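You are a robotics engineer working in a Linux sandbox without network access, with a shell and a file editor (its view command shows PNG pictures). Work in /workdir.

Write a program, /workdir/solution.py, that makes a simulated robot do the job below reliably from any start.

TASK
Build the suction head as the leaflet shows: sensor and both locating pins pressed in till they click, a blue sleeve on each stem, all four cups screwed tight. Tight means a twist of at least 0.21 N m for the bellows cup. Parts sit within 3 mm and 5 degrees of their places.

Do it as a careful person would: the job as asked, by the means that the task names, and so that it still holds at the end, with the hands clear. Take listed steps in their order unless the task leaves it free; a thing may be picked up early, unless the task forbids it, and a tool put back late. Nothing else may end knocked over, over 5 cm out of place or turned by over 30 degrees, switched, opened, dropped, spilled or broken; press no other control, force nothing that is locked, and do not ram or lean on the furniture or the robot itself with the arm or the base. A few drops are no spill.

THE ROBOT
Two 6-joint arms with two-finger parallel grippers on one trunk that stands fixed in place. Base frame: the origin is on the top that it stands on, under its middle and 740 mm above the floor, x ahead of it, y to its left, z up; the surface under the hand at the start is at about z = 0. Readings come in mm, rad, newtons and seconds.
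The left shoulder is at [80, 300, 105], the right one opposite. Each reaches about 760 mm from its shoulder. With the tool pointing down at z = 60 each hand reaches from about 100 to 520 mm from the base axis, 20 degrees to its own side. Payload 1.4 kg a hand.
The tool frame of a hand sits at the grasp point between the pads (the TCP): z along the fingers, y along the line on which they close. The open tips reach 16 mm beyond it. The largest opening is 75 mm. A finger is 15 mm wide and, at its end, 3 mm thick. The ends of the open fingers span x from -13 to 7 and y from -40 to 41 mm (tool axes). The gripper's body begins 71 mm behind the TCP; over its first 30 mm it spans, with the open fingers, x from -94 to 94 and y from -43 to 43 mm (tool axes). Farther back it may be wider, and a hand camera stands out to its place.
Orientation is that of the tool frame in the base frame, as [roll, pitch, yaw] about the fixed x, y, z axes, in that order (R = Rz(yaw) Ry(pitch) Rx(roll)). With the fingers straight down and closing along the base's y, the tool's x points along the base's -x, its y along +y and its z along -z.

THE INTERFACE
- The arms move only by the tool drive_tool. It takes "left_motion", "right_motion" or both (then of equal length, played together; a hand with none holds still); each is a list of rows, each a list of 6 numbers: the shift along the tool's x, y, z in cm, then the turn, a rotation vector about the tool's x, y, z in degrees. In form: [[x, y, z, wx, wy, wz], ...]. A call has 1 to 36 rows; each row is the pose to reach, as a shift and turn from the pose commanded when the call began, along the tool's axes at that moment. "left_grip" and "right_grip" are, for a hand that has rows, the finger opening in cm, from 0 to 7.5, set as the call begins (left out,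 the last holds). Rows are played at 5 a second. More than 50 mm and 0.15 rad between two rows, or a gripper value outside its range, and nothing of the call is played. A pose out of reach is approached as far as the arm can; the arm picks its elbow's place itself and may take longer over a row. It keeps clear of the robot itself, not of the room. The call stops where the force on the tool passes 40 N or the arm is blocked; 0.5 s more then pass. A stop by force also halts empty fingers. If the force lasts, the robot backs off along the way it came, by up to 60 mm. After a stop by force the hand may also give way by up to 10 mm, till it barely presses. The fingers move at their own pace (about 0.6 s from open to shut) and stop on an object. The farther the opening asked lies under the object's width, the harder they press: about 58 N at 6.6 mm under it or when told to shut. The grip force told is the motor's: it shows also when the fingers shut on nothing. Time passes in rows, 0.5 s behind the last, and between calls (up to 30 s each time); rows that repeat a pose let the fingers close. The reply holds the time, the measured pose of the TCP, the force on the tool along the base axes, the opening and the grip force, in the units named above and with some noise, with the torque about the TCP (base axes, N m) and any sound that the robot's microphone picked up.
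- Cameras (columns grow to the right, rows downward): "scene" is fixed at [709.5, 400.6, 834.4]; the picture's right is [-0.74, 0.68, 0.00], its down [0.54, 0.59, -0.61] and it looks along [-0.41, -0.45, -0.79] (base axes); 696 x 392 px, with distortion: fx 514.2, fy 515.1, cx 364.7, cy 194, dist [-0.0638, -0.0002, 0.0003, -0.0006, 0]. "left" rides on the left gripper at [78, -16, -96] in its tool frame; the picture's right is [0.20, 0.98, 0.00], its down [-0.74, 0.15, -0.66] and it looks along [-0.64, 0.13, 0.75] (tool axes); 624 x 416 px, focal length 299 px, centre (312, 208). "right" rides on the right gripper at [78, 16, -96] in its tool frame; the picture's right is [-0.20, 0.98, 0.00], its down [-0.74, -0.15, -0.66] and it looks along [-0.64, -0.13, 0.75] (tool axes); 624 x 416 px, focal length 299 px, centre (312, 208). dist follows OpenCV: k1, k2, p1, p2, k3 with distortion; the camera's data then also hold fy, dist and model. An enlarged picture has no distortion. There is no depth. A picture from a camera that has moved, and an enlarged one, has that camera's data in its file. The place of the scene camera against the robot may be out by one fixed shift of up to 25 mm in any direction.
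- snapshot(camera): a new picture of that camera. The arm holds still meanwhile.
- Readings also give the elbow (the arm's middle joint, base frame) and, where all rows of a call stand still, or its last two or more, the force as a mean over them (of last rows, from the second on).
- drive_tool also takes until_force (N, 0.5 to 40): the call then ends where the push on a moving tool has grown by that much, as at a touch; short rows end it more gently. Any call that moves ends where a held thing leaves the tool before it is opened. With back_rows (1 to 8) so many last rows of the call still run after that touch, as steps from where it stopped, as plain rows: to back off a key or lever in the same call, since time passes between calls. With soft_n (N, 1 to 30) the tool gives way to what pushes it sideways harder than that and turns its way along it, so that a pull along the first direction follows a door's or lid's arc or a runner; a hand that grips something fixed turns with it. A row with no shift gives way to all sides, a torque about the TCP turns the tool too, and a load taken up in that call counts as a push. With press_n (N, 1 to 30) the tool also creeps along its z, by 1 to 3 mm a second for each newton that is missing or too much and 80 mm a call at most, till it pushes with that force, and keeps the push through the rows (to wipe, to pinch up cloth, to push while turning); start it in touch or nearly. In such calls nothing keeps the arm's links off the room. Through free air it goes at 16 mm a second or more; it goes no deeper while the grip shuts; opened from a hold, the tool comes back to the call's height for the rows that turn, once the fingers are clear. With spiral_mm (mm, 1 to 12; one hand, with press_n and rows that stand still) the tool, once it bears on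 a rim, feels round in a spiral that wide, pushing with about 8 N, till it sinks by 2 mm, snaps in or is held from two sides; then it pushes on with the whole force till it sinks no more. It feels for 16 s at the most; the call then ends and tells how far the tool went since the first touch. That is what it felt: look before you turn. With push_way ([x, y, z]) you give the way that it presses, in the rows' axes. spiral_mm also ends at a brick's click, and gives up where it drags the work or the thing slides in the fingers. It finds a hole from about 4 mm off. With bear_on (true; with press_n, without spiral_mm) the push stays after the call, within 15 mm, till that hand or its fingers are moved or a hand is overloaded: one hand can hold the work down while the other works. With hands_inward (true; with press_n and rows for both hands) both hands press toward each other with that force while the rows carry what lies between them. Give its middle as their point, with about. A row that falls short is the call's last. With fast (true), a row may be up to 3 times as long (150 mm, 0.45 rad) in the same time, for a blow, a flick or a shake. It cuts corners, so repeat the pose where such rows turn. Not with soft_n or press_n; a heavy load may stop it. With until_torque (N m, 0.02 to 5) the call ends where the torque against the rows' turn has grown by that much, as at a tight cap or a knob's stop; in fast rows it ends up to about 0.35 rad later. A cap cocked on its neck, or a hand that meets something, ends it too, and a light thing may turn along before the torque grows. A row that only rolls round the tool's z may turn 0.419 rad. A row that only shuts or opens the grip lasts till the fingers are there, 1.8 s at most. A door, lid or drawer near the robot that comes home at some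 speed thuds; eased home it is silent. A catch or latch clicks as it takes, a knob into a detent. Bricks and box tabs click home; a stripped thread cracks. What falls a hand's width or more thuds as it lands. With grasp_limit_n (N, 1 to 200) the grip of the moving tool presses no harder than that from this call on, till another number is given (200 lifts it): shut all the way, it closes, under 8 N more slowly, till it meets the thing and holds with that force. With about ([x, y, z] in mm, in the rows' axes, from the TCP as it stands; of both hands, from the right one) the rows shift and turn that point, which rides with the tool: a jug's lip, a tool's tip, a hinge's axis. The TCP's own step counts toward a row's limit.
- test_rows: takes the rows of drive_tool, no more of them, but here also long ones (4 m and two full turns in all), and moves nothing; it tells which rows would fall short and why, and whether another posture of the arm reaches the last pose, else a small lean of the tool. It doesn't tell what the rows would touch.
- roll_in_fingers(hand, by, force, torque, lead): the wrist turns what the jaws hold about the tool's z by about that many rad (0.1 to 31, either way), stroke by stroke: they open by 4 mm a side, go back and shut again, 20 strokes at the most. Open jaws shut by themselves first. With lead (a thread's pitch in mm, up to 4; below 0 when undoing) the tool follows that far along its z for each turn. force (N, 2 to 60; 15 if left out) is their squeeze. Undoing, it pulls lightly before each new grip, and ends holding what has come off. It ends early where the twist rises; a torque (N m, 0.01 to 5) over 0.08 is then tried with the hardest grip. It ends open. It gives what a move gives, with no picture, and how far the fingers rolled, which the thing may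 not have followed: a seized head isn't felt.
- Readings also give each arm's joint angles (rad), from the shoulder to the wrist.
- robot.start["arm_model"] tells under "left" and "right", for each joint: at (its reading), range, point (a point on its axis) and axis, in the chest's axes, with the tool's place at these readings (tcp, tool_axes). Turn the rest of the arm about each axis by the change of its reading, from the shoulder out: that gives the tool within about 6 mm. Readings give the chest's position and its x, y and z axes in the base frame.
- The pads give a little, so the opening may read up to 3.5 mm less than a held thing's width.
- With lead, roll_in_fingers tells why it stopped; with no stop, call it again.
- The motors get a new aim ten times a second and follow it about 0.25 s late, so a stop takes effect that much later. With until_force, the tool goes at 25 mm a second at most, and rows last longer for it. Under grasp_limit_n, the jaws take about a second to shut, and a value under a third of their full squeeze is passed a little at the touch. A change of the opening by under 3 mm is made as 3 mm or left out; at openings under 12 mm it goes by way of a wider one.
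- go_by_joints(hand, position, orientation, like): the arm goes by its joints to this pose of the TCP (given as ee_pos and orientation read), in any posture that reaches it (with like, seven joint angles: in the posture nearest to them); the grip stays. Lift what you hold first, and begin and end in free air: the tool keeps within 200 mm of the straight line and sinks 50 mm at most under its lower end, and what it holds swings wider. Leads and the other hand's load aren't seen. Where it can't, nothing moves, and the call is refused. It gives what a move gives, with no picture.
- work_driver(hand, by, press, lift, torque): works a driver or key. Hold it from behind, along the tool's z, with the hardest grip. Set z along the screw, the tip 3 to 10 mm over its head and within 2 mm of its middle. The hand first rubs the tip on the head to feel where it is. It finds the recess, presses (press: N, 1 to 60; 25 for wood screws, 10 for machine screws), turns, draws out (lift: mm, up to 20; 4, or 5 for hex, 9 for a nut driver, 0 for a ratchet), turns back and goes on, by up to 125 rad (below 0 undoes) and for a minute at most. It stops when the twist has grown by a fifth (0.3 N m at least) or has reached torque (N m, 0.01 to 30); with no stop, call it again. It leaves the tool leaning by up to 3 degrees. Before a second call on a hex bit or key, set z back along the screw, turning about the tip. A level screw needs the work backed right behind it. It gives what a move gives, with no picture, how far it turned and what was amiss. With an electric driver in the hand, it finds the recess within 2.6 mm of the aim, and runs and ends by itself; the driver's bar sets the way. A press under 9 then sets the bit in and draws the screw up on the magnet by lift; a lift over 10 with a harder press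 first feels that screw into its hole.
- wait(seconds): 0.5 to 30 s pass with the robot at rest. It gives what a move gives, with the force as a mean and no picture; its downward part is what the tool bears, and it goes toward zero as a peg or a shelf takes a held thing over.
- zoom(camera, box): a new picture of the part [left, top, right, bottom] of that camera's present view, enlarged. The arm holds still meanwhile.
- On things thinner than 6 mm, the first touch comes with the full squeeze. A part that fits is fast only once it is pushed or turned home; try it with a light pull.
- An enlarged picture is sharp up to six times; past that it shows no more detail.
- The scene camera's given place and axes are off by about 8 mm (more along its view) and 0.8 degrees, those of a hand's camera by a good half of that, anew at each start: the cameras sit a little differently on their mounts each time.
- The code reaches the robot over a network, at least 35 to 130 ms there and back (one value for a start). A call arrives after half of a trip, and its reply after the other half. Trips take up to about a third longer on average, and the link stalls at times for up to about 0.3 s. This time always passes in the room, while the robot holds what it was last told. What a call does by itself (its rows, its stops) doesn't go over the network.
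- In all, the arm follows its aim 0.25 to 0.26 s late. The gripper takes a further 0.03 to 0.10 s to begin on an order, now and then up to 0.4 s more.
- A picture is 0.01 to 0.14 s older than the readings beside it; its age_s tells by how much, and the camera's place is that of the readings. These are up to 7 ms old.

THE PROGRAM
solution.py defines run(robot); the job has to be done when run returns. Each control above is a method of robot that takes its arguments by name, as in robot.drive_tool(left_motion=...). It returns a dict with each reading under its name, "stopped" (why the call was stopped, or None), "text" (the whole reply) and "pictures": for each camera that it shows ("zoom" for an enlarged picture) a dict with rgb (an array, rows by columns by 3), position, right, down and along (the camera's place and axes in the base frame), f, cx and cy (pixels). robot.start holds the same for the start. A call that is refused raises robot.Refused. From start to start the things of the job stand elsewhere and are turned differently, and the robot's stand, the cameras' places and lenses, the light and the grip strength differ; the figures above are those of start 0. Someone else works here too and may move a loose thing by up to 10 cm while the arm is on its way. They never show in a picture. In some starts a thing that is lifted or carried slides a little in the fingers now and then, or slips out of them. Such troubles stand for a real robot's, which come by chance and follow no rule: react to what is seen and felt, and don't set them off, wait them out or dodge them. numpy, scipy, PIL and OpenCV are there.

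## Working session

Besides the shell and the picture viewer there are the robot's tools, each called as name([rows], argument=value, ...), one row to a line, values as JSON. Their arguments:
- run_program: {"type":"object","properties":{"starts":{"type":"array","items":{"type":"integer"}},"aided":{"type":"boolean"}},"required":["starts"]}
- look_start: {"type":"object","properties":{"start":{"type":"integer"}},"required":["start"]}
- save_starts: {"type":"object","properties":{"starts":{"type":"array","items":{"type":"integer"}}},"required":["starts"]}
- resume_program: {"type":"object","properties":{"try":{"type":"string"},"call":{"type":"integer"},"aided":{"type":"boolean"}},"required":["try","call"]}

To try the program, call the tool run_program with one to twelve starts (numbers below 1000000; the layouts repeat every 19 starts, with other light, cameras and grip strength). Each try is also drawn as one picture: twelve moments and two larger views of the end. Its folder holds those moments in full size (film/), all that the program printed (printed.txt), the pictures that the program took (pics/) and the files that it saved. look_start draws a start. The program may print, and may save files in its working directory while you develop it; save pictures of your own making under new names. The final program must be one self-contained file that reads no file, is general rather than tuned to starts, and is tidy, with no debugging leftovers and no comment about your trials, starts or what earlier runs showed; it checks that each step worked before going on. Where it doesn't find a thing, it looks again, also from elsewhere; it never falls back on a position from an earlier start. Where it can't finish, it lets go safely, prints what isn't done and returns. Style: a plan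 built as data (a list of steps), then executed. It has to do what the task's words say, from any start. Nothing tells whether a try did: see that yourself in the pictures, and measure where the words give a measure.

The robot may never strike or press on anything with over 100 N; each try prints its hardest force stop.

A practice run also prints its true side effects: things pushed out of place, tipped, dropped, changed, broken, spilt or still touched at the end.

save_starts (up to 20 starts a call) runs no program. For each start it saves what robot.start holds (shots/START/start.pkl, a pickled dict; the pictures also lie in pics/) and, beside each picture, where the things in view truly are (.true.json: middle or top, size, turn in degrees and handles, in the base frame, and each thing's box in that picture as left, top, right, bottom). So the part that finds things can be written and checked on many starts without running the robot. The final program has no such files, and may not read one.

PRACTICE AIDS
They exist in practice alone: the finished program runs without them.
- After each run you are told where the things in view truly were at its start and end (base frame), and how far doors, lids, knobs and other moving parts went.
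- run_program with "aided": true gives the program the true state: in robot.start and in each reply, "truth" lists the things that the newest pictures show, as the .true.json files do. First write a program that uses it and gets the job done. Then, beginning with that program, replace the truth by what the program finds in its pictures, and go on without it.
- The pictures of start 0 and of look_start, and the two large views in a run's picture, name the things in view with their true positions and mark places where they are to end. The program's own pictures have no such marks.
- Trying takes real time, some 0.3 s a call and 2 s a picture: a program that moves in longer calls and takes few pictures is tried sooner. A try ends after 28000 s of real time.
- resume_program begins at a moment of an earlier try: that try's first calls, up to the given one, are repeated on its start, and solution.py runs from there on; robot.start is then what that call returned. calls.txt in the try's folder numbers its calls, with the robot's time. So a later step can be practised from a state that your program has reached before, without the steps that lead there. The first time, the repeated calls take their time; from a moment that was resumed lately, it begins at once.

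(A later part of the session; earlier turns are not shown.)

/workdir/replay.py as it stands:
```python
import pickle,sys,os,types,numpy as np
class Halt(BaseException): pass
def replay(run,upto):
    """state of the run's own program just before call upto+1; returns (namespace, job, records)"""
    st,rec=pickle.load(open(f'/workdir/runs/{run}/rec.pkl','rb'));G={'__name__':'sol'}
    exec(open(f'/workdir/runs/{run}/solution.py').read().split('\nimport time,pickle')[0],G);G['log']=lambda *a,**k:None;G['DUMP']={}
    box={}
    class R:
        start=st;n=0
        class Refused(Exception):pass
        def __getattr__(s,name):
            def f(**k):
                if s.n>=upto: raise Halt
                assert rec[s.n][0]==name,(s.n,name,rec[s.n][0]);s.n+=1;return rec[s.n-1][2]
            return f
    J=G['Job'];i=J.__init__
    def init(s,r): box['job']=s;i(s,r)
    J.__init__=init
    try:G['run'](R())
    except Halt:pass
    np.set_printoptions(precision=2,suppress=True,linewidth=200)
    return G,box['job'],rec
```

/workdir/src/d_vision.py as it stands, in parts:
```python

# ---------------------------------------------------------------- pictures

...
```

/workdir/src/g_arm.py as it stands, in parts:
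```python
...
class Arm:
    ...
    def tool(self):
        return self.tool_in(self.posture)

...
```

run_program(starts=[0,12,13,14,5])

```text
start 0: the program ran to its end; ended at 1132 s after 504 calls; force stops 0; side effects: none; picture: runs/019_start0/film.png
truly, at the start (base frame, mm): spacer sleeve middle [498.0, 76.0, 11.0], turned 171.0 degrees; spacer sleeve middle [538.0, -44.0, 11.0], turned -178.0 degrees; spacer sleeve middle [278.0, 68.0, 11.0], turned -176.0 degrees; spacer sleeve middle [211.0, 36.0, 11.0], turned -164.0 degrees; bellows cup middle [623.0, 10.0, 19.0], turned 122.0 degrees; bellows cup middle [616.0, -59.0, 19.0], turned 78.0 degrees; bellows cup middle [181.0, 94.0, 19.0], turned 69.0 degrees; bellows cup middle [87.0, 72.0, 19.0], turned 54.0 degrees; locating pin middle [260.0, -161.0, 37.0], turned 73.0 degrees; locating pin middle [154.0, -129.0, 37.0], turned 73.0 degrees; part sensor middle [207.0, -145.0, 36.0], turned 73.0 degrees; leaflet middle [436.0, -341.0, 133.0], turned -177.0 degrees; pin holder middle [207.0, -145.0, 10.0], turned 163.0 degrees
truly, at the end (base frame, mm): spacer sleeve middle [498.0, 76.0, 11.0], turned 171.0 degrees; spacer sleeve middle [538.0, -44.0, 11.0], turned -178.0 degrees; spacer sleeve middle [278.0, 68.0, 11.0], turned -176.0 degrees; spacer sleeve middle [211.0, 36.0, 11.0], turned -164.0 degrees; bellows cup middle [623.0, 10.0, 19.0], turned 122.0 degrees; bellows cup middle [616.0, -59.0, 19.0], turned 78.0 degrees; bellows cup middle [181.0, 94.0, 19.0], turned 69.0 degrees; bellows cup middle [87.0, 72.0, 19.0], turned 54.0 degrees; locating pin middle [260.0, -161.0, 37.0], turned 73.0 degrees; locating pin middle [360.0, -26.0, 75.0], turned 137.0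 degrees; part sensor middle [360.0, -68.0, 74.0], turned 177.0 degrees; leaflet middle [436.0, -341.0, 133.0], turned -177.0 degrees; pin holder middle [207.0, -145.0, 10.0], turned 163.0 degrees
! slid [ 0.13 -0.18 -4.57] [0.04 0.77] 0.68 0.76 #27
SETBACK locating pin (0, 42) no locating pin is to be found within reach
SETBACK locating pin (0, 42) no locating pin is to be found within reach
SETBACK locating pin (0, 42) no locating pin is to be found within reach
SETBACK locating pin (0, 42) no locating pin is to be found within reach
SETBACK locating pin (0, 42) no locating pin is to be found within reach
SETBACK locating pin (0, 42) no locating pin is to be found within reach
SETBACK locating pin (0, 42) no locating pin is to be found within reach
SETBACK locating pin (0, 42) no locating pin is to be found within reach
SETBACK locating pin (0, 42) no locating pin is to be found within reach
SETBACK locating pin (0, 42) no locating pin is to be found within reach
Stopped: no locating pin is to be found within reach. Not done: press locating pin 2 in, slide sleeve 1 on, slide sleeve 2 on, slide sleeve 3 on, slide sleeve 4 on, screw cup 1 tight, screw cup 2 tight, screw cup 3 tight, screw cup 4 tight.
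cpu 369 calls 504

start 12: the program ran to its end; ended at 272 s after 200 calls; force stops 0; side effects: sh sleeve0 is still touched; picture: runs/019_start12/film.png
truly, at the start (base frame, mm): spacer sleeve middle [148.0, -184.0, 11.0], turned -84.0 degrees; spacer sleeve middle [292.0, -149.0, 11.0], turned -114.0 degrees; spacer sleeve middle [306.0, -356.0, 11.0], turned -84.0 degrees; spacer sleeve middle [351.0, -433.0, 11.0], turned -85.0 degrees; bellows cup middle [169.0, 5.0, 19.0], turned -170.0 degrees; bellows cup middle [372.0, 12.0, 19.0], turned 145.0 degrees; bellows cup middle [169.0, -429.0, 19.0], turned -162.0 degrees; bellows cup middle [259.0, -529.0, 19.0], turned 143.0 degrees; locating pin middle [472.0, -465.0, 37.0], turned 164.0 degrees; locating pin middle [440.0, -571.0, 37.0], turned 164.0 degrees; part sensor middle [456.0, -518.0, 36.0], turned 164.0 degrees; pin holder middle [456.0, -518.0, 10.0], turned -106.0 degrees
truly, at the end (base frame, mm): spacer sleeve middle [148.0, -185.0, 11.0], turned -85.0 degrees; spacer sleeve middle [292.0, -149.0, 11.0], turned -114.0 degrees; spacer sleeve middle [306.0, -356.0, 11.0], turned -84.0 degrees; spacer sleeve middle [332.0, -172.0, 69.0], turned -40.0 degrees; bellows cup middle [169.0, 5.0, 19.0], turned -170.0 degrees; bellows cup middle [169.0, -429.0, 19.0], turned -162.0 degrees; locating pin middle [410.0, -240.0, 75.0], turned -172.0 degrees; part sensor middle [368.0, -240.0, 74.0], turned -161.0 degrees; leaflet middle [584.0, -138.0, 133.0], turned -91.0 degrees
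! slid [-0.24 -0.1  -0.31] [-0.12 -2.36] 0.58 0.68 #11
! missed sensor
! missed sensor
back (most recent call last):
  File "solution.py", line 2246, in run
    try: main(spy)
         ~~~~^^^^^
  File "solution.py", line 2208, in run
    job.carry_out(undone[0])
    ~~~~~~~~~~~~~^^^^^^^^^^^
  File "solution.py", line 2158, in carry_out
    return step.action(self, step)
           ~~~~~~~~~~~^^^^^^^^^^^^
  File "solution.py", line 2046, in slide_on
    arm, mouth = self.hold_in_seat(step)
                 ~~~~~~~~~~~~~~~~~^^^^^^
  File "solution.py", line 2013, in hold_in_seat
    return self.enter(step)
           ~~~~~~~~~~^^^^^^
  File "solution.py", line 1976, in enter
    arm = self.fetch(step)
  File "solution.py", line 1728, in fetch
    self.take(self.approach(step, grasp))
    ~~~~~~~~~^^^^^^^^^^^^^^^^^^^^^^^^^^^^
  File "solution.py", line 1818, in take
    self.bench.parts.remove(part)
    ~~~~~~~~~~~~~~~~~~~~~~~^^^^^^
ValueError: list.remove(x): x not in list

cpu 20 calls 200

start 13: the program ran to its end; ended at 1327 s after 706 calls; force stops 0; side effects: none; picture: runs/019_start13/film.png
truly, at the start (base frame, mm): spacer sleeve middle [201.0, -177.0, 11.0], turned -70.0 degrees; spacer sleeve middle [249.0, -192.0, 11.0], turned -12.0 degrees; spacer sleeve middle [308.0, -381.0, 11.0], turned -26.0 degrees; spacer sleeve middle [500.0, -329.0, 11.0], turned -42.0 degrees; bellows cup middle [151.0, -199.0, 19.0], turned -117.0 degrees; bellows cup middle [120.0, -88.0, 19.0], turned -133.0 degrees; bellows cup middle [460.0, -494.0, 19.0], turned -172.0 degrees; bellows cup middle [543.0, -447.0, 19.0], turned -140.0 degrees; locating pin middle [581.0, -270.0, 37.0], turned -131.0 degrees; locating pin middle [664.0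, -342.0, 37.0], turned -131.0 degrees; part sensor middle [623.0, -306.0, 36.0], turned -131.0 degrees; leaflet middle [433.0, -17.0, 133.0], turned -32.0 degrees
truly, at the end (base frame, mm): spacer sleeve middle [432.0, -215.0, 69.0], turned 108.0 degrees; bellows cup middle [382.0, -266.0, 98.0], turned -108.0 degrees; bellows cup middle [286.0, -170.0, 98.0], turned -84.0 degrees; bellows cup middle [337.0, -119.0, 98.0], turned 59.0 degrees; bellows cup middle [433.0, -215.0, 98.0], turned -55.0 degrees; locating pin middle [329.0, -222.0, 75.0], turned -91.0 degrees; locating pin middle [388.0, -162.0, 75.0], turned -173.0 degrees; part sensor middle [359.0, -192.0, 74.0], turned -109.0 degrees; leaflet middle [433.0, -17.0, 133.0], turned -32.0 degrees
! other grasp 36 heading -6 slant 0 cost 11.76
SETBACK sleeve (-68, -36) the right arm stopped: stopped in row 8 (right hand): the held thing left the tool; the commanded pose is now the measured o
lost 0.00 [ 88.71 -47.23  43.5 ] : snap: thud
! recognised sleeve [ 498. -495.   -0.] [(0.81, 77, 16, 90), (0.79, 75, 16, 90), (0.74, 84, 196, 90), (0.74, 84, 196, 90)] #45
! set down [ 355.16 -424.09    0.  ] heading -23 tip 90
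! set down [ 355.16 -424.09    0.  ] heading 37 tip 90
! other grasp 0 heading -104 slant 0 cost 7.46
The suction head is built.
cpu 70 calls 706

start 14: the program ran to its end; ended at 1216 s after 615 calls; force stops 0; side effects: none; picture: runs/019_start14/film.png
truly, at the start (base frame, mm): spacer sleeve middle [263.0, -201.0, 11.0], turned -44.0 degrees; spacer sleeve middle [161.0, -112.0, 11.0], turned -76.0 degrees; spacer sleeve middle [373.0, -405.0, 11.0], turned -69.0 degrees; spacer sleeve middle [435.0, -376.0, 11.0], turned -76.0 degrees; bellows cup middle [84.0, -90.0, 19.0], turned -157.0 degrees; bellows cup middle [252.0, -8.0, 19.0], turned -168.0 degrees; bellows cup middle [361.0, -497.0, 19.0], turned -100.0 degrees; bellows cup middle [456.0, -445.0, 19.0], turned -153.0 degrees; locating pin middle [475.0, -221.0, 37.0], turned -104.0 degrees; locating pin middle [581.0, -248.0, 37.0], turned -104.0 degrees; part sensor middle [528.0, -234.0, 36.0], turned -104.0 degrees; pin holder middle [528.0, -234.0, 10.0], turned -14.0 degrees; leaflet middle [535.0, 19.0, 133.0], turned -43.0 degrees
truly, at the end (base frame, mm): spacer sleeve middle [432.0, -215.0, 69.0], turned -22.0 degrees; spacer sleeve middle [336.0, -119.0, 69.0], turned -91.0 degrees; spacer sleeve middle [382.0, -265.0, 69.0], turned -35.0 degrees; spacer sleeve middle [285.0, -170.0, 69.0], turned -24.0 degrees; bellows cup middle [382.0, -266.0, 98.0], turned 173.0 degrees; bellows cup middle [286.0, -170.0, 98.0], turned -99.0 degrees; bellows cup middle [337.0, -119.0, 98.0], turned 62.0 degrees; bellows cup middle [433.0, -215.0, 98.0], turned -69.0 degrees; locating pin middle [330.0, -222.0, 75.0], turned 164.0 degrees; locating pin middle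 [388.0, -163.0, 75.0], turned -76.0 degrees; part sensor middle [359.0, -192.0, 74.0], turned -75.0 degrees; pin holder middle [528.0, -235.0, 10.0], turned -14.0 degrees; leaflet middle [535.0, 19.0, 133.0], turned -43.0 degrees
The suction head is built.
cpu 56 calls 615

start 5: the program ran to its end; ended at 1773 s after 802 calls; force stops 0; side effects: none; picture: runs/019_start5/film.png
truly, at the start (base frame, mm): spacer sleeve middle [115.0, -125.0, 11.0], turned -23.0 degrees; spacer sleeve middle [371.0, -52.0, 11.0], turned -48.0 degrees; spacer sleeve middle [320.0, -431.0, 11.0], turned -51.0 degrees; spacer sleeve middle [441.0, -274.0, 11.0], turned -60.0 degrees; bellows cup middle [52.0, -77.0, 19.0], turned -101.0 degrees; bellows cup middle [311.0, 4.0, 19.0], turned -140.0 degrees; bellows cup middle [381.0, -412.0, 19.0], turned -113.0 degrees; bellows cup middle [474.0, -448.0, 19.0], turned -168.0 degrees; locating pin middle [553.0, -276.0, 37.0], turned -149.0 degrees; locating pin middle [609.0, -371.0, 37.0], turned -149.0 degrees; part sensor middle [581.0, -324.0, 36.0], turned -149.0 degrees; leaflet middle [548.0, -19.0, 133.0], turned -44.0 degrees
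truly, at the end (base frame, mm): spacer sleeve middle [285.0, -169.0, 69.0], turned -56.0 degrees; spacer sleeve middle [381.0, -265.0, 69.0], turned 7.0 degrees; spacer sleeve middle [336.0, -119.0, 69.0], turned 89.0 degrees; spacer sleeve middle [441.0, -274.0, 11.0], turned -60.0 degrees; bellows cup middle [311.0, 4.0, 19.0], turned -140.0 degrees; bellows cup middle [381.0, -412.0, 19.0], turned -113.0 degrees; bellows cup middle [474.0, -448.0, 19.0], turned -168.0 degrees; locating pin middle [329.0, -222.0, 75.0], turned -13.0 degrees; locating pin middle [389.0, -163.0, 75.0], turned 170.0 degrees; part sensor middle [359.0, -192.0, 74.0], turned -147.0 degrees; leaflet middle [548.0, -19.0, 133.0], turned -44.0 degrees
! missed sensor
! missed sensor
SETBACK locating pin (0, 42) the fingers do not get down round the locating pin
SETBACK locating pin (0, 42) the fingers do not get down round the locating pin
SETBACK locating pin (0, 42) the fingers do not get down round the locating pin
SETBACK sleeve (68, 36) no sleeve is to be found within reach
SETBACK sleeve (68, 36) no sleeve is to be found within reach
SETBACK sleeve (68, 36) no sleeve is to be found within reach
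SETBACK sleeve (68, 36) no sleeve is to be found within reach
SETBACK sleeve (68, 36) no sleeve is to be found within reach
SETBACK sleeve (68, 36) no sleeve is to be found within reach
SETBACK sleeve (68, 36) no sleeve is to be found within reach
SETBACK sleeve (68, 36) no sleeve is to be found within reach
SETBACK sleeve (68, 36) no sleeve is to be found within reach
SETBACK sleeve (68, 36) no sleeve is to be found within reach
Stopped: no sleeve is to be found within reach. Not done: slide sleeve 4 on, screw cup 1 tight, screw cup 2 tight, screw cup 3 tight, screw cup 4 tight.
cpu 808 calls 802
```

```bash
cd /workdir && cp -r src src_019 && head -75 runs/019_start0/log.txt | cut -c1-190
```

```text
[5]   plate [-10.37 -22.85   1.62] [-0.    1.84  2.29] 0.88 433 #1
[7]   plate [19.07 16.07 -6.38] [-1.55  1.85 -1.23] 0.45 224 #2
[9]   plate [12.88 13.9  -0.07] [-0.59 -0.41 -1.96] 0.90 474 #3
[11]   plate [ -6.31 -13.28   0.13] [-0.29  0.82  1.3 ] 0.90 481 #4
[13]   plate [ 2.71  4.94 -0.48] [ 0.74 -0.16 -0.65] 0.89 436 #5
[15]   plate [-0.73  0.94 -0.16] [ 0.09 -0.02 -0.18] 0.84 499 #6
[18] scene [  7.06   4.78 -17.91] [-0.55 -0.14 -0.71] 0.91
[19] plate [359.21 -66.96  58.  ] -179.07 8
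[26] sensor right [ 207. -145.    8.] lean 0 tip 0 slant 0 heading -14 cost 2.98
[29]   holder [ 0.07  0.16 -0.57  0.  ] 0.88 315 #7
[29]   part sensor [ 207.1  -145.09    7.43] 0.00 [ 0.18 -0.09 -0.45  0.  ] 0.73 223 #8
[34]   holder [ 0.57 -0.31 -1.02  0.01] 0.91 301 #9
[34]   part sensor [ 206.64 -144.64    6.98] 0.00 [ 0.1  -0.02 -0.25  0.  ] 0.77 232 #10
[34]   poised [ 1.53 -0.29  1.9 ]
[38]   holder [-0.28  0.58 -1.16 -0.  ] 0.89 305 #11
[38]   part sensor [ 206.75 -145.27    6.84] 0.00 [ 0.18 -0.05 -0.29  0.  ] 0.74 224 #12
[38]   poised [-0.02  0.06  0.2 ]
[39]   down [-0.44 -0.32 -0.93] [0.1 0.2 0.8]
[40]   closed 22.60 [-0.8  0.4 -0.3]
[44]   grip [ 0.02 -0.25  0.06] [0.2  0.74] 0.60 157 | [ 0.14 -0.27 -0.19] [0.23 1.08] 0.62 #13
[44]   plate [-0.54  0.04 -0.42] [ 0.08 -0.24  0.07] 0.89 515 #14
[44]   foot [ 2.95 -0.77 30.14] [-0.58 -0.26]
[48]   grip [ 0.02 -0.24  0.1 ] [0.22 0.69] 0.55 142 | [ 0.12 -0.27 -0.12] [0.28 1.06] 0.56 #15
[48]   plate [-0.4  -0.25  0.05] [-0.09  0.25 -0.12] 0.87 407 #16
[48]   foot [-0.03  0.05  1.24] [-0.35 -0.12]
[49]   lowered 5.00 1.00 [ 0.39 -0.33 -5.07] [-0.42  0.17] [ 1.4  1.  -0.8] 
[50]   lowered 12 2 [  0.07  -0.14 -11.87] [-0.42  0.17] [0.3 1.6 2.9] 
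[51]   lowered 12 6 [  0.3   -0.4  -12.67] [-0.48  0.28] [0.9 0.3 7.6] 
[52]   lowered 12 10 [  0.46  -0.65 -12.96] [-0.6   0.22] [-0.1 -2.   7.7] 
[53]   lowered 12 15 [  0.24  -0.26 -13.53] [-0.71  0.22] [ 0.2  0.6 11.9] 
[54]   lowered 12 20 [  0.5   -0.22 -14.18] [-1.12  0.33] [-0.9 -0.5 14.5] 
[55]   lowered 12 25 [ -0.07  -0.25 -15.74] [-1.34  0.09] [-0.5  1.7 19.9] : snap
[60]   plate [-0.79  1.68 -0.33] [ 0.07 -0.05 -0.21] 0.76 436 #17
[60]   on seat -12.00 [-0.13 -0.4  -1.74] 0.68 169 #18
[60]   on seat -12 [-0.13 -0.4  -1.74] 0.68 169 #19
[60]   on seat -8 [-0.1  -0.39 -4.43] 0.69 210
[60]   on seat -4 [-0.14 -0.52 -3.86] 0.46 140
[60]   on seat 0 [-0.15 -0.5  -3.61] 0.41 125
[60] checked sensor -0.43
[61] locating pin right [ 154. -130.    7.] lean 0 tip 0 slant 0 heading 61 cost 2.67
[64]   holder [-0.04 -1.03 -1.46 -0.  ] 0.86 255 #20
[64]   part locating pin [ 154.32 -128.75    6.54] 0.00 [-0.23 -0.02  0.63  0.  ] 0.64 119 #21
[69]   holder [-0.39  0.46 -0.96 -0.  ] 0.87 256 #22
[69]   part locating pin [ 154.63 -129.08    7.04] 0.00 [-0.27 -0.22  0.9  -0.  ] 0.68 127 #23
[69]   poised [0.83 0.25 1.55]
[70]   down [-1.03  0.14 -1.62] [-0.5  0.4  0.3]
[71]   closed 16.60 [ 0.1 -0.8  1.9]
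[75]   grip [-0.93  0.09 -2.87] [-0.02 -0.5 ] 0.69 98 | [ 0.25 -0.18 -4.68] [0.06 0.71] 0.72 #24
[75]   plate [-1.6   1.61 -0.3 ] [ 0.11  0.01 -0.12] 0.87 519 #25
[75]   foot [ 3.85  0.02 27.35] [-0.69  0.47]
[79]   grip [-1.06  0.13 -2.72] [-0.02 -0.51] 0.68 96 | [ 0.13 -0.18 -4.57] [0.04 0.77] 0.76 #26
[79] ! slid [ 0.13 -0.18 -4.57] [0.04 0.77] 0.68 0.76 #27
[79]   plate [ 0.25 -0.72  0.62] [0.05 0.13 0.14] 0.86 414 #28
[79]   foot [-1.14  1.68 -0.39] [ 0.48 -1.33]
[83]   grip [ 0.19 -0.03 -0.13] [-0.01 -0.14] 0.73 108 | [ 0.19 -0.03 -0.11] [-0.02 -0.18] 0.71 #29
[83]   plate [ 0.33 -0.85 -0.59] [0.01 0.05 0.07] 0.84 438 #30
[83]   foot [-0.4  -0.05  5.8 ] [0.16 0.1 ]
[84]   lowered 5.00 1.00 [-0.13 -0.35 -2.72] [0.14 0.31] [2.3 1.6 2.2] 
[85]   lowered 12 2 [ 0.39 -0.68 -7.47] [0.37 0.49] [1.4 1.2 5.3] 
[86]   lowered 12 6 [ 1.   -1.26 -8.77] [0.18 0.62] [1.5 1.  9.5] 
[87]   lowered 12 10 [  0.97  -1.06 -10.27] [0.23 0.66] [ 0.3  0.  12.4] 
[88]   lowered 12 15 [  1.49  -1.28 -14.8 ] [-0.17  0.33] [ 0.5 -0.9 14.2] : snap
[93]   plate [-0.6   0.62 -0.71] [ 0.   -0.12 -0.14] 0.80 433 #31
[93]   on seat -12.00 [0.11 0.06 0.1 ] 0.84 121 #32
[93] checked locating pin 0.10
[112]   plate [ 5.69 25.9  17.45] [ 4.88  2.51 -1.28] 0.86 698 #33
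[114]   plate [ -3.46 -11.62  -4.58] [-1.8  -2.98  0.61] 0.82 531 #34
[116]   plate [5.45 9.37 3.2 ] [ 1.58  1.33 -0.42] 0.77 515 #35
[118]   plate [-1.14 -0.27  0.86] [-0.01 -0.03  0.28] 0.85 503 #36
[120]   plate [-0.17 -0.13 -0.09] [-0.14  0.14 -0.05] 0.81 576 #37
[141] SETBACK locating pin (0, 42) no locating pin is to be found within reach
[181] SETBACK locating pin (0, 42) no locating pin is to be found within reach
[221] SETBACK locating pin (0, 42) no locating pin is to be found within reach
[261] SETBACK locating pin (0, 42) no locating pin is to be found within reach
[301] SETBACK locating pin (0, 42) no locating pin is to be found within reach
```

```bash
cd /workdir && grep -v "^\[[0-9]*\]   plate" runs/019_start12/log.txt | head -100 | cut -c1-190
```

```text
[17] scene [14.84  1.68  9.87] [ 0.56 -0.39 -0.16] 0.82
[18] plate [ 367.36 -239.91   58.  ] -89.54 8
[19] sensor right [ 457. -518.    8.] lean 20 tip 0 slant 0 heading -29 cost 5.56
[22]   holder [ 1.79 -2.    0.83  0.  ] 0.79 401 #6
[22]   part sensor [ 459.79 -516.76    8.83] 0.00 [ 0.08 -0.36 -0.09  0.  ] 0.67 202 #7
[27]   holder [-1.3   0.44  0.91 -0.  ] 0.72 377 #8
[27]   part sensor [ 459.   -517.88    8.91] 0.00 [ 0.45 -0.59 -0.66  0.  ] 0.66 191 #9
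[27]   poised [-0.35  1.27 -2.29]
[28]   down [0.73 0.05 2.97] [-0.2 -0.2  0.5]
[29]   closed 22.40 [0.6 0.6 0.8]
[33]   grip [ 0.22 -0.15 -0.14] [ 0.01 -0.31] 0.58 128 | [-0.24 -0.1  -0.31] [-0.12 -2.36] 0.68 #10
[33] ! slid [-0.24 -0.1  -0.31] [-0.12 -2.36] 0.58 0.68 #11
[33]   foot [ 2.03 -2.79 30.91] [-0.32 -2.04]
[37]   grip [-0.05  0.05 -0.03] [0.03 0.16] 0.63 142 | [ 0.07  0.04 -0.16] [0.04 0.27] 0.66 #13
[37]   foot [-0.1   1.48  3.77] [ 0.28 -0.01]
[41]   grip [-0.14  0.05  0.11] [-0.05  0.02] 0.68 151 | [-0.19  0.07  0.16] [-0.06 -0.02] 0.67 #15
[41]   foot [-0.7  -0.39  2.66] [ 0.13 -0.12]
[45]   grip [-0.09  0.05  0.04] [-0.02  0.07] 0.63 140 | [-0.07  0.04  0.02] [-0.03  0.1 ] 0.63 #17
[45]   foot [ 0.49 -0.5   2.78] [-0.13  0.11]
[46]   lowered 5.00 1.00 [ 0.11 -1.11 -1.23] [-0.03  0.17] [ 1.  -0.7  5.8] 
[46] ! missed sensor
[47]   lowered -8.00 0.00 [ 0.24  0.56 12.61] [ 0.12 -0.21] [-0.2 -0.2 -0.7] 
[52]   grip [ 0.05 -0.03 -0.05] [-0.1   0.04] 0.68 153 | [ 0.06 -0.02 -0.06] [-0.12  0.05] 0.68 #19
[52]   foot [-0.16 -0.14 27.95] [-0.04  0.38]
[56]   grip [-0.15  0.03  0.1 ] [-0.07  0.04] 0.64 141 | [-0.16  0.03  0.12] [-0.07  0.03] 0.62 #21
[56]   foot [-0.87 -0.98  2.28] [-0.19  0.3 ]
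[60]   grip [-0.13  0.03  0.09] [-0.07  0.07] 0.66 146 | [-0.16  0.04  0.1 ] [-0.08  0.07] 0.65 #23
[60]   foot [-0.26  0.37  3.91] [ 0.08 -0.1 ]
[61]   lowered 5.00 1.00 [ 0.13 -0.29 -1.02] [0.13 0.03] [ 0.7 -0.3  7.7] 
[61] ! missed sensor
[62]   lowered -8.00 0.00 [0.53 0.24 8.81] [ 0.14 -0.09] [ 0.7  0.2 -1. ] 
[67]   grip [ 0.04 -0.03 -0.03] [-0.13  0.06] 0.68 152 | [ 0.05 -0.02 -0.04] [-0.16  0.08] 0.68 #25
[67]   foot [ 0.46 -2.28 28.44] [-0.34  0.22]
[71]   grip [-0.09  0.03  0.04] [-0.1   0.09] 0.65 145 | [-0.07  0.02  0.03] [-0.12  0.12] 0.65 #27
[71]   foot [-0.23 -0.36  3.59] [0.01 0.27]
[72]   lowered 5.00 1.00 [ 0.09 -0.29 -7.46] [0.03 0.1 ] [1.1 0.2 0.4] 
[73]   lowered 12 2 [  0.29  -0.12 -11.3 ] [ 0.05 -0.13] [0.4 0.5 5.1] 
[74]   lowered 12 6 [  0.82  -0.39 -11.73] [ 0.04 -0.02] [0.7 0.3 9.7] 
[75]   lowered 12 10 [  1.12  -0.61 -12.2 ] [ 0.05 -0.13] [ 0.4 -0.7 12.1] 
[76]   lowered 12 15 [  1.02  -1.09 -12.33] [ 0.04 -0.02] [-0.8  0.  12.3] 
[77]   lowered 12 20 [  2.01  -1.95 -13.45] [-0.05  0.37] [-2.2  0.9 16. ] : snap
[82]   on seat -12.00 [ 0.06  0.88 -0.45] 0.75 190 #30
[82] checked sensor -0.45
[83] locating pin right [ 475. -465.    9.] lean 0 tip 0 slant 0 heading 86 cost 3.16
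[86]   holder [-0.41 -0.14  0.49  0.01] 0.83 151 #31
[86]   part locating pin [ 474.16 -465.44    8.49] 0.00 [-0.14 -0.31  0.29 -0.  ] 0.80 148 #32
[91]   holder [-0.03  0.04  0.14  0.  ] 0.82 155 #33
[91]   part locating pin [ 474.12 -465.45    8.14] 0.00 [-0.06 -0.31  0.5  -0.  ] 0.83 155 #34
[91]   poised [0.29 0.02 0.17]
[92]   down [-1.01 -0.66 -2.54] [1.5 0.2 0.5]
[93]   closed 16.70 [1.4 0.4 2.8]
[98]   grip [ 0.74  0.01 -0.09] [ 0.12 -0.27] 0.82 115 | [ 0.77  0.   -0.11] [ 0.12 -0.31] 0.83 #35
[98]   foot [ 0.23 -2.64 33.1 ] [0.28 0.06]
[102]   grip [ 0.71 -0.02 -0.08] [ 0.11 -0.23] 0.80 112 | [ 1.04 -0.08 -0.49] [0.17 0.1 ] 0.84 #37
[102]   foot [0.95 0.94 6.04] [ 0.39 -0.53]
[106]   grip [ 0.72 -0.01 -0.1 ] [ 0.14 -0.16] 0.86 120 | [ 1.05 -0.07 -0.55] [0.23 0.24] 0.89 #39
[106]   foot [-0.24 -0.15  2.05] [ 0.   -0.02]
[107]   lowered 5.00 1.00 [-0.4   0.11 -3.22] [-0.13  0.04] [1.3 0.2 2.1] 
[108]   lowered 12 2 [-0.52  0.01 -6.72] [-0.12  0.04] [ 0.8 -0.2  6.4] 
[109]   lowered 12 6 [-0.88 -0.55 -7.84] [-0.06  0.15] [ 0.3  0.8 10.6] 
[110]   lowered 12 10 [  0.06  -0.75 -12.59] [-0.28  0.7 ] [ 0.1  0.7 11.2] : snap
[115]   on seat -12.00 [-0.21  0.08  0.01] 0.65 93 #42
[115]   on seat -12 [-0.21  0.08  0.01] 0.65 93 #43
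[115]   on seat -8 [-0.21  0.07 -3.89] 0.73 136
[115]   on seat -4 [-0.48  0.01 -2.6 ] 0.43 80
[115]   on seat 0 [-0.46  0.05 -3.05] 0.38 78
[115] checked locating pin 0.11
[116] locating pin right [ 444. -571.    8.] lean 20 tip 0 slant 0 heading -35 cost 6.01
[120]   holder [-0.51 -0.04 -0.22 -0.01] 0.79 185 #44
[120]   part locating pin [ 443.33 -571.58    7.78] 0.00 [-0.18  0.14  0.42 -0.  ] 0.72 133 #45
[125]   holder [0.55 0.57 0.04 0.  ] 0.73 183 #46
[125]   part locating pin [ 443.05 -570.92    8.04] 0.00 [ 0.03 -0.02  0.11 -0.  ] 0.65 121 #47
[125]   poised [-1.17  0.64 -5.08]
[126]   down [ 0.46 -0.31  2.82] [-0.6  0.4  1.8]
[127]   closed 16.80 [ 0.7 -1.   2. ]
[132]   grip [-0.2  -0.02 -0.37] [0.21 0.03] 0.88 139 | [ 0.02 -0.06 -0.55] [0.3  0.37] 0.87 #48
[132]   foot [-0.29 -3.51 25.31] [-0.15  0.46]
[136]   grip [-0.25 -0.04 -0.37] [0.13 0.18] 0.93 126 | [ 0.25 -0.12 -0.79] [0.27 0.96] 0.92 #50
[136]   foot [-0.04  0.09  4.9 ] [ 0.2 -0.1]
[137]   lowered 5.00 1.00 [ 0.04 -0.51 -4.41] [-0.13  0.1 ] [1.1 0.5 3.5] 
[138]   lowered 12 2 [-0.21 -0.57 -6.85] [-0.06 -0.09] [-0.4 -0.1  5.8] 
[139]   lowered 12 6 [-0.06 -0.78 -8.2 ] [ 0.02 -0.23] [-0.9 -1.3  9.5] 
[140]   lowered 12 10 [ 0.2  -1.28 -8.96] [ 0.1  -0.37] [ 0.  -0.1 13. ] 
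[141]   lowered 12 15 [  0.16  -2.11 -13.02] [-0.01  0.18] [ 0.1 -0.2 14.9] : snap
[146]   on seat -12.00 [-0.01 -0.04 -0.13] 0.86 122 #53
[146] checked locating pin -0.13
[147] sleeve right [ 355. -441.    0.] lean 0 tip 0 slant 0 heading -26 cost 1.79
[150]   part sleeve [ 355.36 -440.91    0.  ] 0.00 [-3.95  8.43 -0.27  0.  ] 0.85 189 #54
[155]   part sleeve [ 351.41 -432.49   -0.27] 0.00 [ 0.01 -0.74 -0.45  0.  ] 0.84 185 #55
[155]   poised [-0.57  1.27 -0.79]
[156]   down [ 0.12 -0.89  1.29] [0.2 0.4 0.1]
[157]   closed 19.20 [0.3 0.2 1.3]
[161]   grip [ 0.28 -0.05  0.1 ] [0.03 0.63] 0.93 130 | [ 0.32 -0.05  0.01] [0.04 0.85] 0.93 #56
[161]   foot [-1.36 -2.33 31.52] [ 1.   -1.07]
[165]   grip [ 0.17 -0.03  0.21] [-0.01  0.79] 0.91 128 | [ 0.19 -0.04  0.16] [-0.02  0.94] 0.91 #58
[165]   foot [1.88 0.08 2.25] [-0.19 -0.32]
[169]   grip [ 0.19 -0.03  0.18] [-0.01  0.76] 0.89 125 | [ 0.18 -0.05  0.17] [-0.05  0.95] 0.91 #60
[169]   foot [0.64 0.09 3.32] [-0.16  0.24]
[173]   grip [ 0.25 -0.04  0.12] [0.03 0.7 ] 0.91 128 | [ 0.26 -0.04  0.07] [0.02 0.91] 0.91 #62
[173]   foot [-1.62  1.63  4.84] [ 0.06 -0.37]
```

```bash
cd /workdir && grep -v "^\[[0-9]*\]   plate" runs/019_start12/log.txt | sed -n 100,135p | cut -c1-190; cat > q7.py <<'EOF'
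from replay import *
import sys
G,J,rec=replay(sys.argv[1],int(sys.argv[2]))
for p in J.bench.parts: print(p.kind.name,p.spot.round(1),p.doubt,p.tip,p.slot,p.failures,[a.hand for a in p.barred])
print(J.bench.fallen, J.bench.holder[:3,3])
EOF
python q7.py 019_start0 94; python q7.py 019_start0 140
```

```text
[173]   foot [-1.62  1.63  4.84] [ 0.06 -0.37]
[177]   grip [ 0.18 -0.03  0.2 ] [-0.    0.78] 0.87 122 | [ 0.19 -0.04  0.15] [-0.03  0.96] 0.89 #64
[177]   foot [ 0.86 -0.4   3.6 ] [-0.14 -0.09]
[181]   grip [ 0.21 -0.04  0.17] [-0.03  0.73] 0.86 120 | [ 0.23 -0.05  0.12] [-0.04  0.9 ] 0.86 #66
[181]   foot [0.28 0.67 4.37] [-0.23 -0.2 ]
[182]   lowered 5.00 1.00 [-0.38 -0.09 -8.1 ] [-0.41  0.45] [-1.1 -0.3  3.2] 
[183]   lowered 27 0.00 [  0.26  -0.57 -28.84] [-0.84  0.77] [-0.3  0.1  0.7] 
[184]   lowered 30 1 [  0.34  -0.32 -29.91] [-0.78  0.68] [1.2 0.1 4.7] 
[189]   on seat 0.09 [-0.05 -0.57  0.1 ] 0.89 134 #69
[189] checked sleeve 0.19
[190] sleeve right [ 148. -192.    0.] lean 0 tip 0 slant 0 heading 27 cost 2.02
[193]   part sleeve [ 148.36 -191.91    0.  ] 0.00 [-1.27  5.98 -0.23  0.  ] 0.98 217 #70
[198]   part sleeve [ 147.1  -185.94   -0.23] 0.00 [ 0.22 -0.25 -0.17 -0.  ] 0.94 209 #71
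[198]   poised [-0.43 -0.54  2.53]
[199]   down [-1.2  -0.88 -2.  ] [-0.1  0.3  0.9]
[200]   closed 18.80 [ 0.6 -0.3  2. ]
Traceback (most recent call last):
  File "solution.py", line 2246, in run
    try: main(spy)
         ~~~~^^^^^
  File "solution.py", line 2208, in run
    job.carry_out(undone[0])
    ~~~~~~~~~~~~~^^^^^^^^^^^
  File "solution.py", line 2158, in carry_out
    return step.action(self, step)
           ~~~~~~~~~~~^^^^^^^^^^^^
  File "solution.py", line 2046, in slide_on
    arm, mouth = self.hold_in_seat(step)
                 ~~~~~~~~~~~~~~~~~^^^^^^
  File "solution.py", line 2013, in hold_in_seat
    return self.enter(step)
           ~~~~~~~~~~^^^^^^
  File "solution.py", line 1976, in enter
    arm = self.fetch(step)
  File "solution.py", line 1728, in fetch
    self.take(self.approach(step, grasp))
sleeve [278.2  74.    0. ] 5.0 0.0 None 0 []
sleeve [212.2  41.    0. ] 5.0 0.0 None 0 []
sleeve [536.2 -40.    0. ] 7.0 0.0 None 0 []
sleeve [497.2  83.    0. ] 5.0 0.0 None 0 []
cup [623.2  20.    0. ] 7.0 0.0 None 0 []
cup [617.2 -52.    0. ] 7.0 0.0 None 0 []
cup [179.2  83.    0. ] 5.0 0.0 None 0 []
cup [83.2 65.   0. ] 5.0 0.0 None 0 []
cup [ 251.2 -157.     0. ] 5.0 0.0 None 0 []
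locating pin [ 260.  -160.6    7. ] 2.0 0.0 -55.0 0 []
[] [ 207.32 -144.84   19.04]
sleeve [278.2  74.    0. ] 5.0 0.0 None 0 []
sleeve [212.2  41.    0. ] 5.0 0.0 None 0 []
sleeve [539.6 -40.5   0. ] 5.0 0.0 None 0 []
sleeve [497.2  83.    0. ] 5.0 0.0 None 0 []
cup [623.2  20.    0. ] 7.0 0.0 None 0 []
cup [617.2 -52.    0. ] 7.0 0.0 None 0 []
cup [179.2  83.    0. ] 5.0 0.0 None 0 []
cup [83.2 65.   0. ] 5.0 0.0 None 0 []
cup [ 251.2 -157.     0. ] 5.0 0.0 None 0 []
locating pin [ 260.  -160.6    8. ] 7.0 0.0 -55.0 0 []
[] [ 207.32 -144.84   20.  ]
```

```bash
cd /workdir && grep -v "^\[[0-9]*\]   plate" runs/019_start5/log.txt | grep -v "on seat" | sed -n 1,110p | cut -c1-170
```

```text
[21] scene [14.88 -5.72  9.06] [-0.46 -0.53  0.68] 0.78
[22] plate [ 357.49 -193.05   58.  ] -44.30 9
[23] sensor right [ 581. -323.    8.] lean 28 tip 0 slant 0 heading 21 cost 6.99
[26]   holder [-0.23 -0.74  0.74 -0.01] 0.74 373 #8
[26]   part sensor [ 582.24 -322.87    8.74] 0.00 [ 1.27  0.28 -1.17  0.  ] 0.79 220 #9
[31]   holder [ 0.91 -0.4   1.48  0.  ] 0.71 366 #10
[31]   part sensor [ 582.12 -321.88    9.48] 0.00 [ 1.12  0.29 -1.02  0.  ] 0.78 215 #11
[31]   poised [ 0.55 -0.86 -3.36]
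[32]   down [ 0.05 -0.62 -1.74] [-0.9 -0.2  0.2]
[33]   closed 22.60 [-1.8  0.9 -0.3]
[37]   grip [ 1.14 -0.27 -0.73] [ 0.02 -0.63] 0.66 151 | [ 0.61 -0.21 -0.34] [-0.03 -1.32] 0.66 #12
[37]   foot [-1.66 -1.68 29.07] [-0.28 -0.23]
[41]   grip [ 1.03 -0.25 -0.7 ] [ 0.   -0.56] 0.64 145 | [ 0.36 -0.19 -0.19] [-0.02 -1.41] 0.64 #14
[41]   foot [ 0.43 -1.39  4.49] [-0.18 -0.03]
[45]   grip [ 1.03 -0.26 -0.69] [-0.02 -0.59] 0.58 132 | [ 0.45 -0.19 -0.27] [-0.06 -1.3 ] 0.60 #16
[45]   foot [0.68 0.99 6.12] [-0.11 -0.34]
[49]   grip [ 1.02 -0.26 -0.72] [ 0.03 -0.51] 0.61 138 | [ 0.49 -0.2  -0.3 ] [-0.04 -1.24] 0.62 #18
[49]   foot [-1.61 -0.03  2.18] [0.47 0.41]
[53]   grip [ 1.01 -0.26 -0.68] [-0.01 -0.59] 0.62 140 | [ 0.29 -0.18 -0.15] [-0.1  -1.45] 0.62 #20
[53]   foot [ 1.93 -1.45  3.62] [-0.19 -0.  ]
[57]   grip [ 0.86 -0.23 -0.61] [-0.   -0.57] 0.60 137 | [ 0.23 -0.14 -0.13] [-0.17 -1.44] 0.59 #22
[57]   foot [ 1.15 -1.36  1.8 ] [0.11 0.35]
[60]   lowered 5.00 1.00 [-1.58 -1.22 -1.33] [0.3  0.37] [ 0.  -0.2  6.3] 
[60] ! missed sensor
[61]   lowered -8.00 0.00 [ 0.35  0.99 10.83] [ 0.03 -0.04] [ 0.8 -0.7 -1.3] 
[66]   grip [ 1.17 -0.27 -0.75] [ 0.02 -0.6 ] 0.64 146 | [ 0.71 -0.23 -0.41] [-0.   -1.22] 0.65 #24
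[66]   foot [ 0.9  -0.36 29.18] [-0.03  0.3 ]
[70]   grip [ 0.99 -0.26 -0.7 ] [-0.01 -0.48] 0.54 123 | [ 0.31 -0.17 -0.13] [-0.1  -1.53] 0.57 #26
[70]   foot [-1.56  0.22  5.47] [ 0.02 -0.02]
[74]   grip [ 1.02 -0.26 -0.69] [ 0.   -0.59] 0.61 138 | [ 0.25 -0.18 -0.14] [-0.06 -1.47] 0.63 #28
[74]   foot [1.78 0.59 3.89] [-0.35 -0.67]
[78]   grip [ 0.92 -0.23 -0.65] [-0.05 -0.62] 0.61 139 | [ 0.19 -0.14 -0.09] [-0.16 -1.49] 0.63 #30
[78]   foot [ 0.15 -1.01  5.04] [-0.1 -0.4]
[82]   grip [ 0.96 -0.25 -0.66] [ 0.01 -0.62] 0.59 134 | [ 0.54 -0.16 -0.44] [-0.15 -2.4 ] 0.61 #32
[82]   foot [ 0.36 -1.55  5.54] [-0.03 -0.16]
[86]   grip [ 0.27 -0.17  0.09] [0.   0.11] 0.54 125 | [ 0.33 -0.17 -0.2 ] [-0.17 -1.39] 0.59 #34
[86]   foot [ 0.29 -0.2   5.46] [0.24 0.35]
[87]   lowered 5.00 1.00 [-1.61 -2.02 -0.77] [0.4  0.44] [-1.1  0.1  6.7] 
[87] ! missed sensor
[88]   lowered -8.00 0.00 [-1.34 -2.24  9.13] [0.45 0.42] [-0.7 -0.5 -1. ] 
[93]   grip [ 1.1  -0.27 -0.71] [ 0.   -0.61] 0.66 150 | [ 0.69 -0.23 -0.4 ] [-0.08 -1.2 ] 0.66 #36
[93]   foot [ 0.09  0.1  29.02] [-0.47 -0.65]
[97]   grip [ 0.91 -0.24 -0.64] [-0.01 -0.58] 0.61 137 | [ 0.36 -0.16 -0.19] [-0.16 -1.4 ] 0.63 #38
[97]   foot [ 0.75 -0.95  0.97] [-0.05  0.38]
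[101]   grip [ 1.03 -0.27 -0.71] [-0.06 -0.56] 0.58 131 | [ 0.24 -0.15 -0.14] [-0.23 -1.46] 0.57 #40
[101]   foot [0.16 0.08 4.34] [-0.05 -0.23]
[102]   lowered 5.00 1.00 [-0.21 -0.16 -8.84] [0.04 0.86] [ 0.6  0.4 -0.2] 
[103]   lowered 12 2 [ -0.39   0.47 -12.2 ] [0.02 1.24] [-0.4 -1.1  2.3] 
[104]   lowered 12 6 [ -0.72   0.01 -12.39] [0.11 1.76] [-0.4 -0.6  2.7] 
[105]   lowered 12 10 [ -0.99  -0.48 -12.82] [0.19 1.98] [ 0.  -1.5  5.6] 
[106]   lowered 12 15 [ -2.    -1.64 -13.35] [0.43 2.93] [ 1.9 -0.2  9.9] 
[107]   lowered 12 20 [ -2.41  -2.95 -14.34] [0.76 3.78] [ 1.9  0.  11.8] 
[108]   lowered 12 25 [ -2.66  -3.74 -15.13] [1.04 4.71] [ 0.  -0.3 17.2] : snap
[113] checked sensor -0.92
[114] locating pin right [ 554. -275.    9.] lean -14 tip 0 slant 0 heading 123 cost 5.79
[117]   holder [-1.9   0.92  1.07 -0.  ] 0.84 155 #44
[117]   part locating pin [ 553.84 -276.93    9.07] 0.00 [-0.   -0.13  0.27 -0.  ] 0.77 108 #45
[122]   holder [ 1.86 -1.49  2.17  0.  ] 0.79 157 #46
[122]   part locating pin [ 554.01 -274.66   10.17] 0.00 [-0.17  0.18  0.2  -0.  ] 0.66 121 #47
[122]   poised [-0.19 -3.04 -1.81]
[126]   holder [ 0.27 -0.27  2.31  0.  ] 0.78 155 #48
[126]   part locating pin [ 553.98 -274.36   10.31] 0.00 [-0.09  0.18  0.08 -0.  ] 0.61 113 #49
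[126]   poised [-1.75 -1.73 -2.01]
[130]   holder [-0.09  0.31  2.33 -0.  ] 0.75 151 #50
[130]   part locating pin [ 553.87 -274.53   10.33] 0.00 [-0.15  0.13  0.17  0.  ] 0.62 115 #51
[130]   poised [ 0.34 -0.09 -0.19]
[131]   down [-0.05  0.28  3.27] [-0.7  1.1  1.2]
[132]   closed 16.80 [-0.9  0.3  1.4]
[137]   grip [-1.09  0.09 -0.6 ] [-0.37  0.28] 0.71 95 | [-0.97  0.02 -0.97] [-0.42  0.38] 0.70 #52
[137]   foot [-3.48 -1.46 27.35] [-0.28  0.24]
[141]   grip [-1.04  0.04 -0.73] [-0.44  0.28] 0.76 102 | [-0.97  0.01 -0.94] [-0.46  0.36] 0.75 #54
[141]   foot [ 0.75 -1.08  1.54] [0.42 0.53]
[145]   grip [-1.03  0.04 -0.72] [-0.45  0.26] 0.75 101 | [-0.96  0.01 -0.96] [-0.47  0.33] 0.76 #56
[145]   foot [-0.85 -0.49  1.41] [ 0.32 -0.03]
[149]   grip [-1.07  0.07 -0.66] [-0.42  0.24] 0.81 108 | [-1.    0.02 -0.89] [-0.46  0.32] 0.76 #58
[149]   foot [-1.52 -1.07  0.73] [0.24 0.44]
[153]   grip [-1.04  0.05 -0.75] [-0.45  0.26] 0.78 104 | [-0.97  0.01 -0.97] [-0.47  0.33] 0.76 #60
[153]   foot [-0.04  0.61  3.35] [ 0.33 -0.23]
[154]   lowered 5.00 1.00 [-0.58  0.59 -3.07] [ 0.22 -0.16] [-0.5 -1.   4.7] 
[155]   lowered 12 2 [-0.53  0.42 -6.93] [-0.01 -0.4 ] [ 0.  -2.7  8.9] 
[156]   lowered 12 6 [-0.1  -0.43 -8.24] [-0.21 -0.4 ] [-1.1 -1.2 10.5] 
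[157]   lowered 12 10 [ -0.17  -0.89 -12.26] [-0.04 -0.15] [0.1 0.3 9.7] : snap
[162] checked locating pin 0.98
[163] locating pin right [ 611. -368.   10.] lean 36 tip 0 slant 0 heading -7 cost 9.35
[166]   holder [-2.21  1.55  1.27  0.  ] 0.73 131 #64
[166]   part locating pin [ 610.98 -371.13    9.27] 0.00 [-0.32  0.11  0.28  0.  ] 0.78 145 #65
[171]   holder [ 2.08 -1.65  1.07  0.  ] 0.76 160 #66
[171]   part locating pin [ 611.5  -368.38    9.07] 0.00 [-0.4   0.03  0.3   0.  ] 0.82 154 #67
[171]   poised [-3.06 -2.37 -7.24]
[175]   holder [ 0.11 -0.37  1.5   0.  ] 0.76 152 #68
[175]   part locating pin [ 611.78 -368.08    9.5 ] 0.00 [-0.46  0.07  0.35  0.  ] 0.81 153 #69
[175]   poised [-1.61 -1.19 -3.28]
[179]   holder [0.13 0.14 1.42 0.  ] 0.74 156 #70
[179]   part locating pin [ 611.6  -368.04    9.42] 0.00 [-0.44  0.05  0.35  0.  ] 0.84 156 #71
[179]   poised [-2.26  1.8  -7.17]
[183]   holder [-0.87  0.77  1.72 -0.  ] 0.76 152 #72
[183]   part locating pin [ 611.29 -369.26    9.72] 0.00 [-0.31  0.1   0.23  0.  ] 0.81 150 #73
[183]   poised [-0.58  1.57 -4.59]
[184]   down [ 1.12 -0.78  5.31] [0.5 0.3 0.7]
[184] SETBACK locating pin (0, 42) the fingers do not get down round the locating pin
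[187] locating pin right [ 611. -369.   10.] lean 36 tip 0 slant 0 heading -7 cost 12.33
[191]   holder [ 0.86 -0.36  1.52  0.  ] 0.70 116 #74
[191]   part locating pin [ 611.16 -368.32    9.52] 0.00 [-0.29  0.06  0.31  0.  ] 0.78 145 #75
[196]   holder [ 0.28 -0.25  1.92  0.  ] 0.77 146 #76
[196]   part locating pin [ 611.34 -367.89    9.92] 0.00 [-0.65  0.35  0.83  0.  ] 0.75 141 #77
[196]   poised [-1.09 -1.64 -0.94]
[200]   holder [-0.18 -0.22  1.92 -0.  ] 0.76 151 #78
[200]   part locating pin [ 611.59 -367.94    9.92] 0.00 [-0.39  0.06  0.33  0.  ] 0.85 158 #79
[200]   poised [-1.49  0.1  -4.03]
[201]   down [-0.65  0.74  4.73] [1.3 0.  1.1]
```

```bash
cd /workdir && cat > q8.py <<'EOF'
from replay import *
import sys,cv2
G,J,rec=replay('019_start12',197)
for p in J.bench.parts: print(p.kind.name,p.spot.round(1),p.doubt,p.tip,p.slot,p.failures)
arm=J.busy
v=G['View'](rec[196][2]['pictures']['right']);v.camera=arm.tool@arm.mount
C=G['Colours'](v)
im=np.hstack([v.rgb,np.dstack([C.blue,C.mat,C.dark])*255]).astype(np.uint8)
cv2.imwrite('v/a.png',im[...,::-1])
EOF
python q8.py; python q7.py 019_start12 200; grep -n "sleeve\|SETB" runs/019_start5/log.txt | grep -v "part sleeve" | cut -c1-160 | head -20
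```

```text
sleeve [ 295.4 -155.9    0. ] 7.0 0.0 None 0
cup [ 262.6 -527.5    0. ] 5.0 0.0 None 0
sleeve [ 310.6 -365.4    0. ] 7.0 0.0 None 0
cup [166.6   6.6   0. ] 5.0 0.0 None 0
131:[184] SETBACK locating pin (0, 42) the fingers do not get down round the locating pin
142:[201] SETBACK locating pin (0, 42) the fingers do not get down round the locating pin
156:[222] SETBACK locating pin (0, 42) the fingers do not get down round the locating pin
194:[276] sleeve right [ 111. -121.    0.] lean 0 tip 0 slant 0 heading 74 cost 1.78
220:[314] checked sleeve -0.62
221:[315] sleeve right [ 321. -427.    0.] lean 0 tip 0 slant 0 heading -110 cost 1.96
244:[349] checked sleeve -0.51
245:[350] sleeve right [382. -43.   0.] lean 0 tip 0 slant 0 heading -45 cost 2.05
270:[388] checked sleeve -0.19
276:[439] SETBACK sleeve (68, 36) no sleeve is to be found within reach
277:[479] SETBACK sleeve (68, 36) no sleeve is to be found within reach
278:[519] SETBACK sleeve (68, 36) no sleeve is to be found within reach
279:[559] SETBACK sleeve (68, 36) no sleeve is to be found within reach
280:[599] SETBACK sleeve (68, 36) no sleeve is to be found within reach
281:[639] SETBACK sleeve (68, 36) no sleeve is to be found within reach
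282:[679] SETBACK sleeve (68, 36) no sleeve is to be found within reach
283:[719] SETBACK sleeve (68, 36) no sleeve is to be found within reach
284:[759] SETBACK sleeve (68, 36) no sleeve is to be found within reach
285:[799] SETBACK sleeve (68, 36) no sleeve is to be found within reachTraceback (most recent call last):
  File "/workdir/q7.py", line 3, in <module>
    G,J,rec=replay(sys.argv[1],int(sys.argv[2]))
            ~~~~~~^^^^^^^^^^^^^^^^^^^^^^^^^^^^^^
  File "/workdir/replay.py", line 19, in replay
    try:G['run'](R())
        ~~~~~~~~^^^^^
  File "<string>", line 2208, in run
  File "<string>", line 2158, in carry_out
  File "<string>", line 2046, in slide_on
  File "<string>", line 2013, in hold_in_seat
  File "<string>", line 1976, in enter
  File "<string>", line 1728, in fetch
  File "<string>", line 1818, in take
ValueError: list.remove(x): x not in list
```

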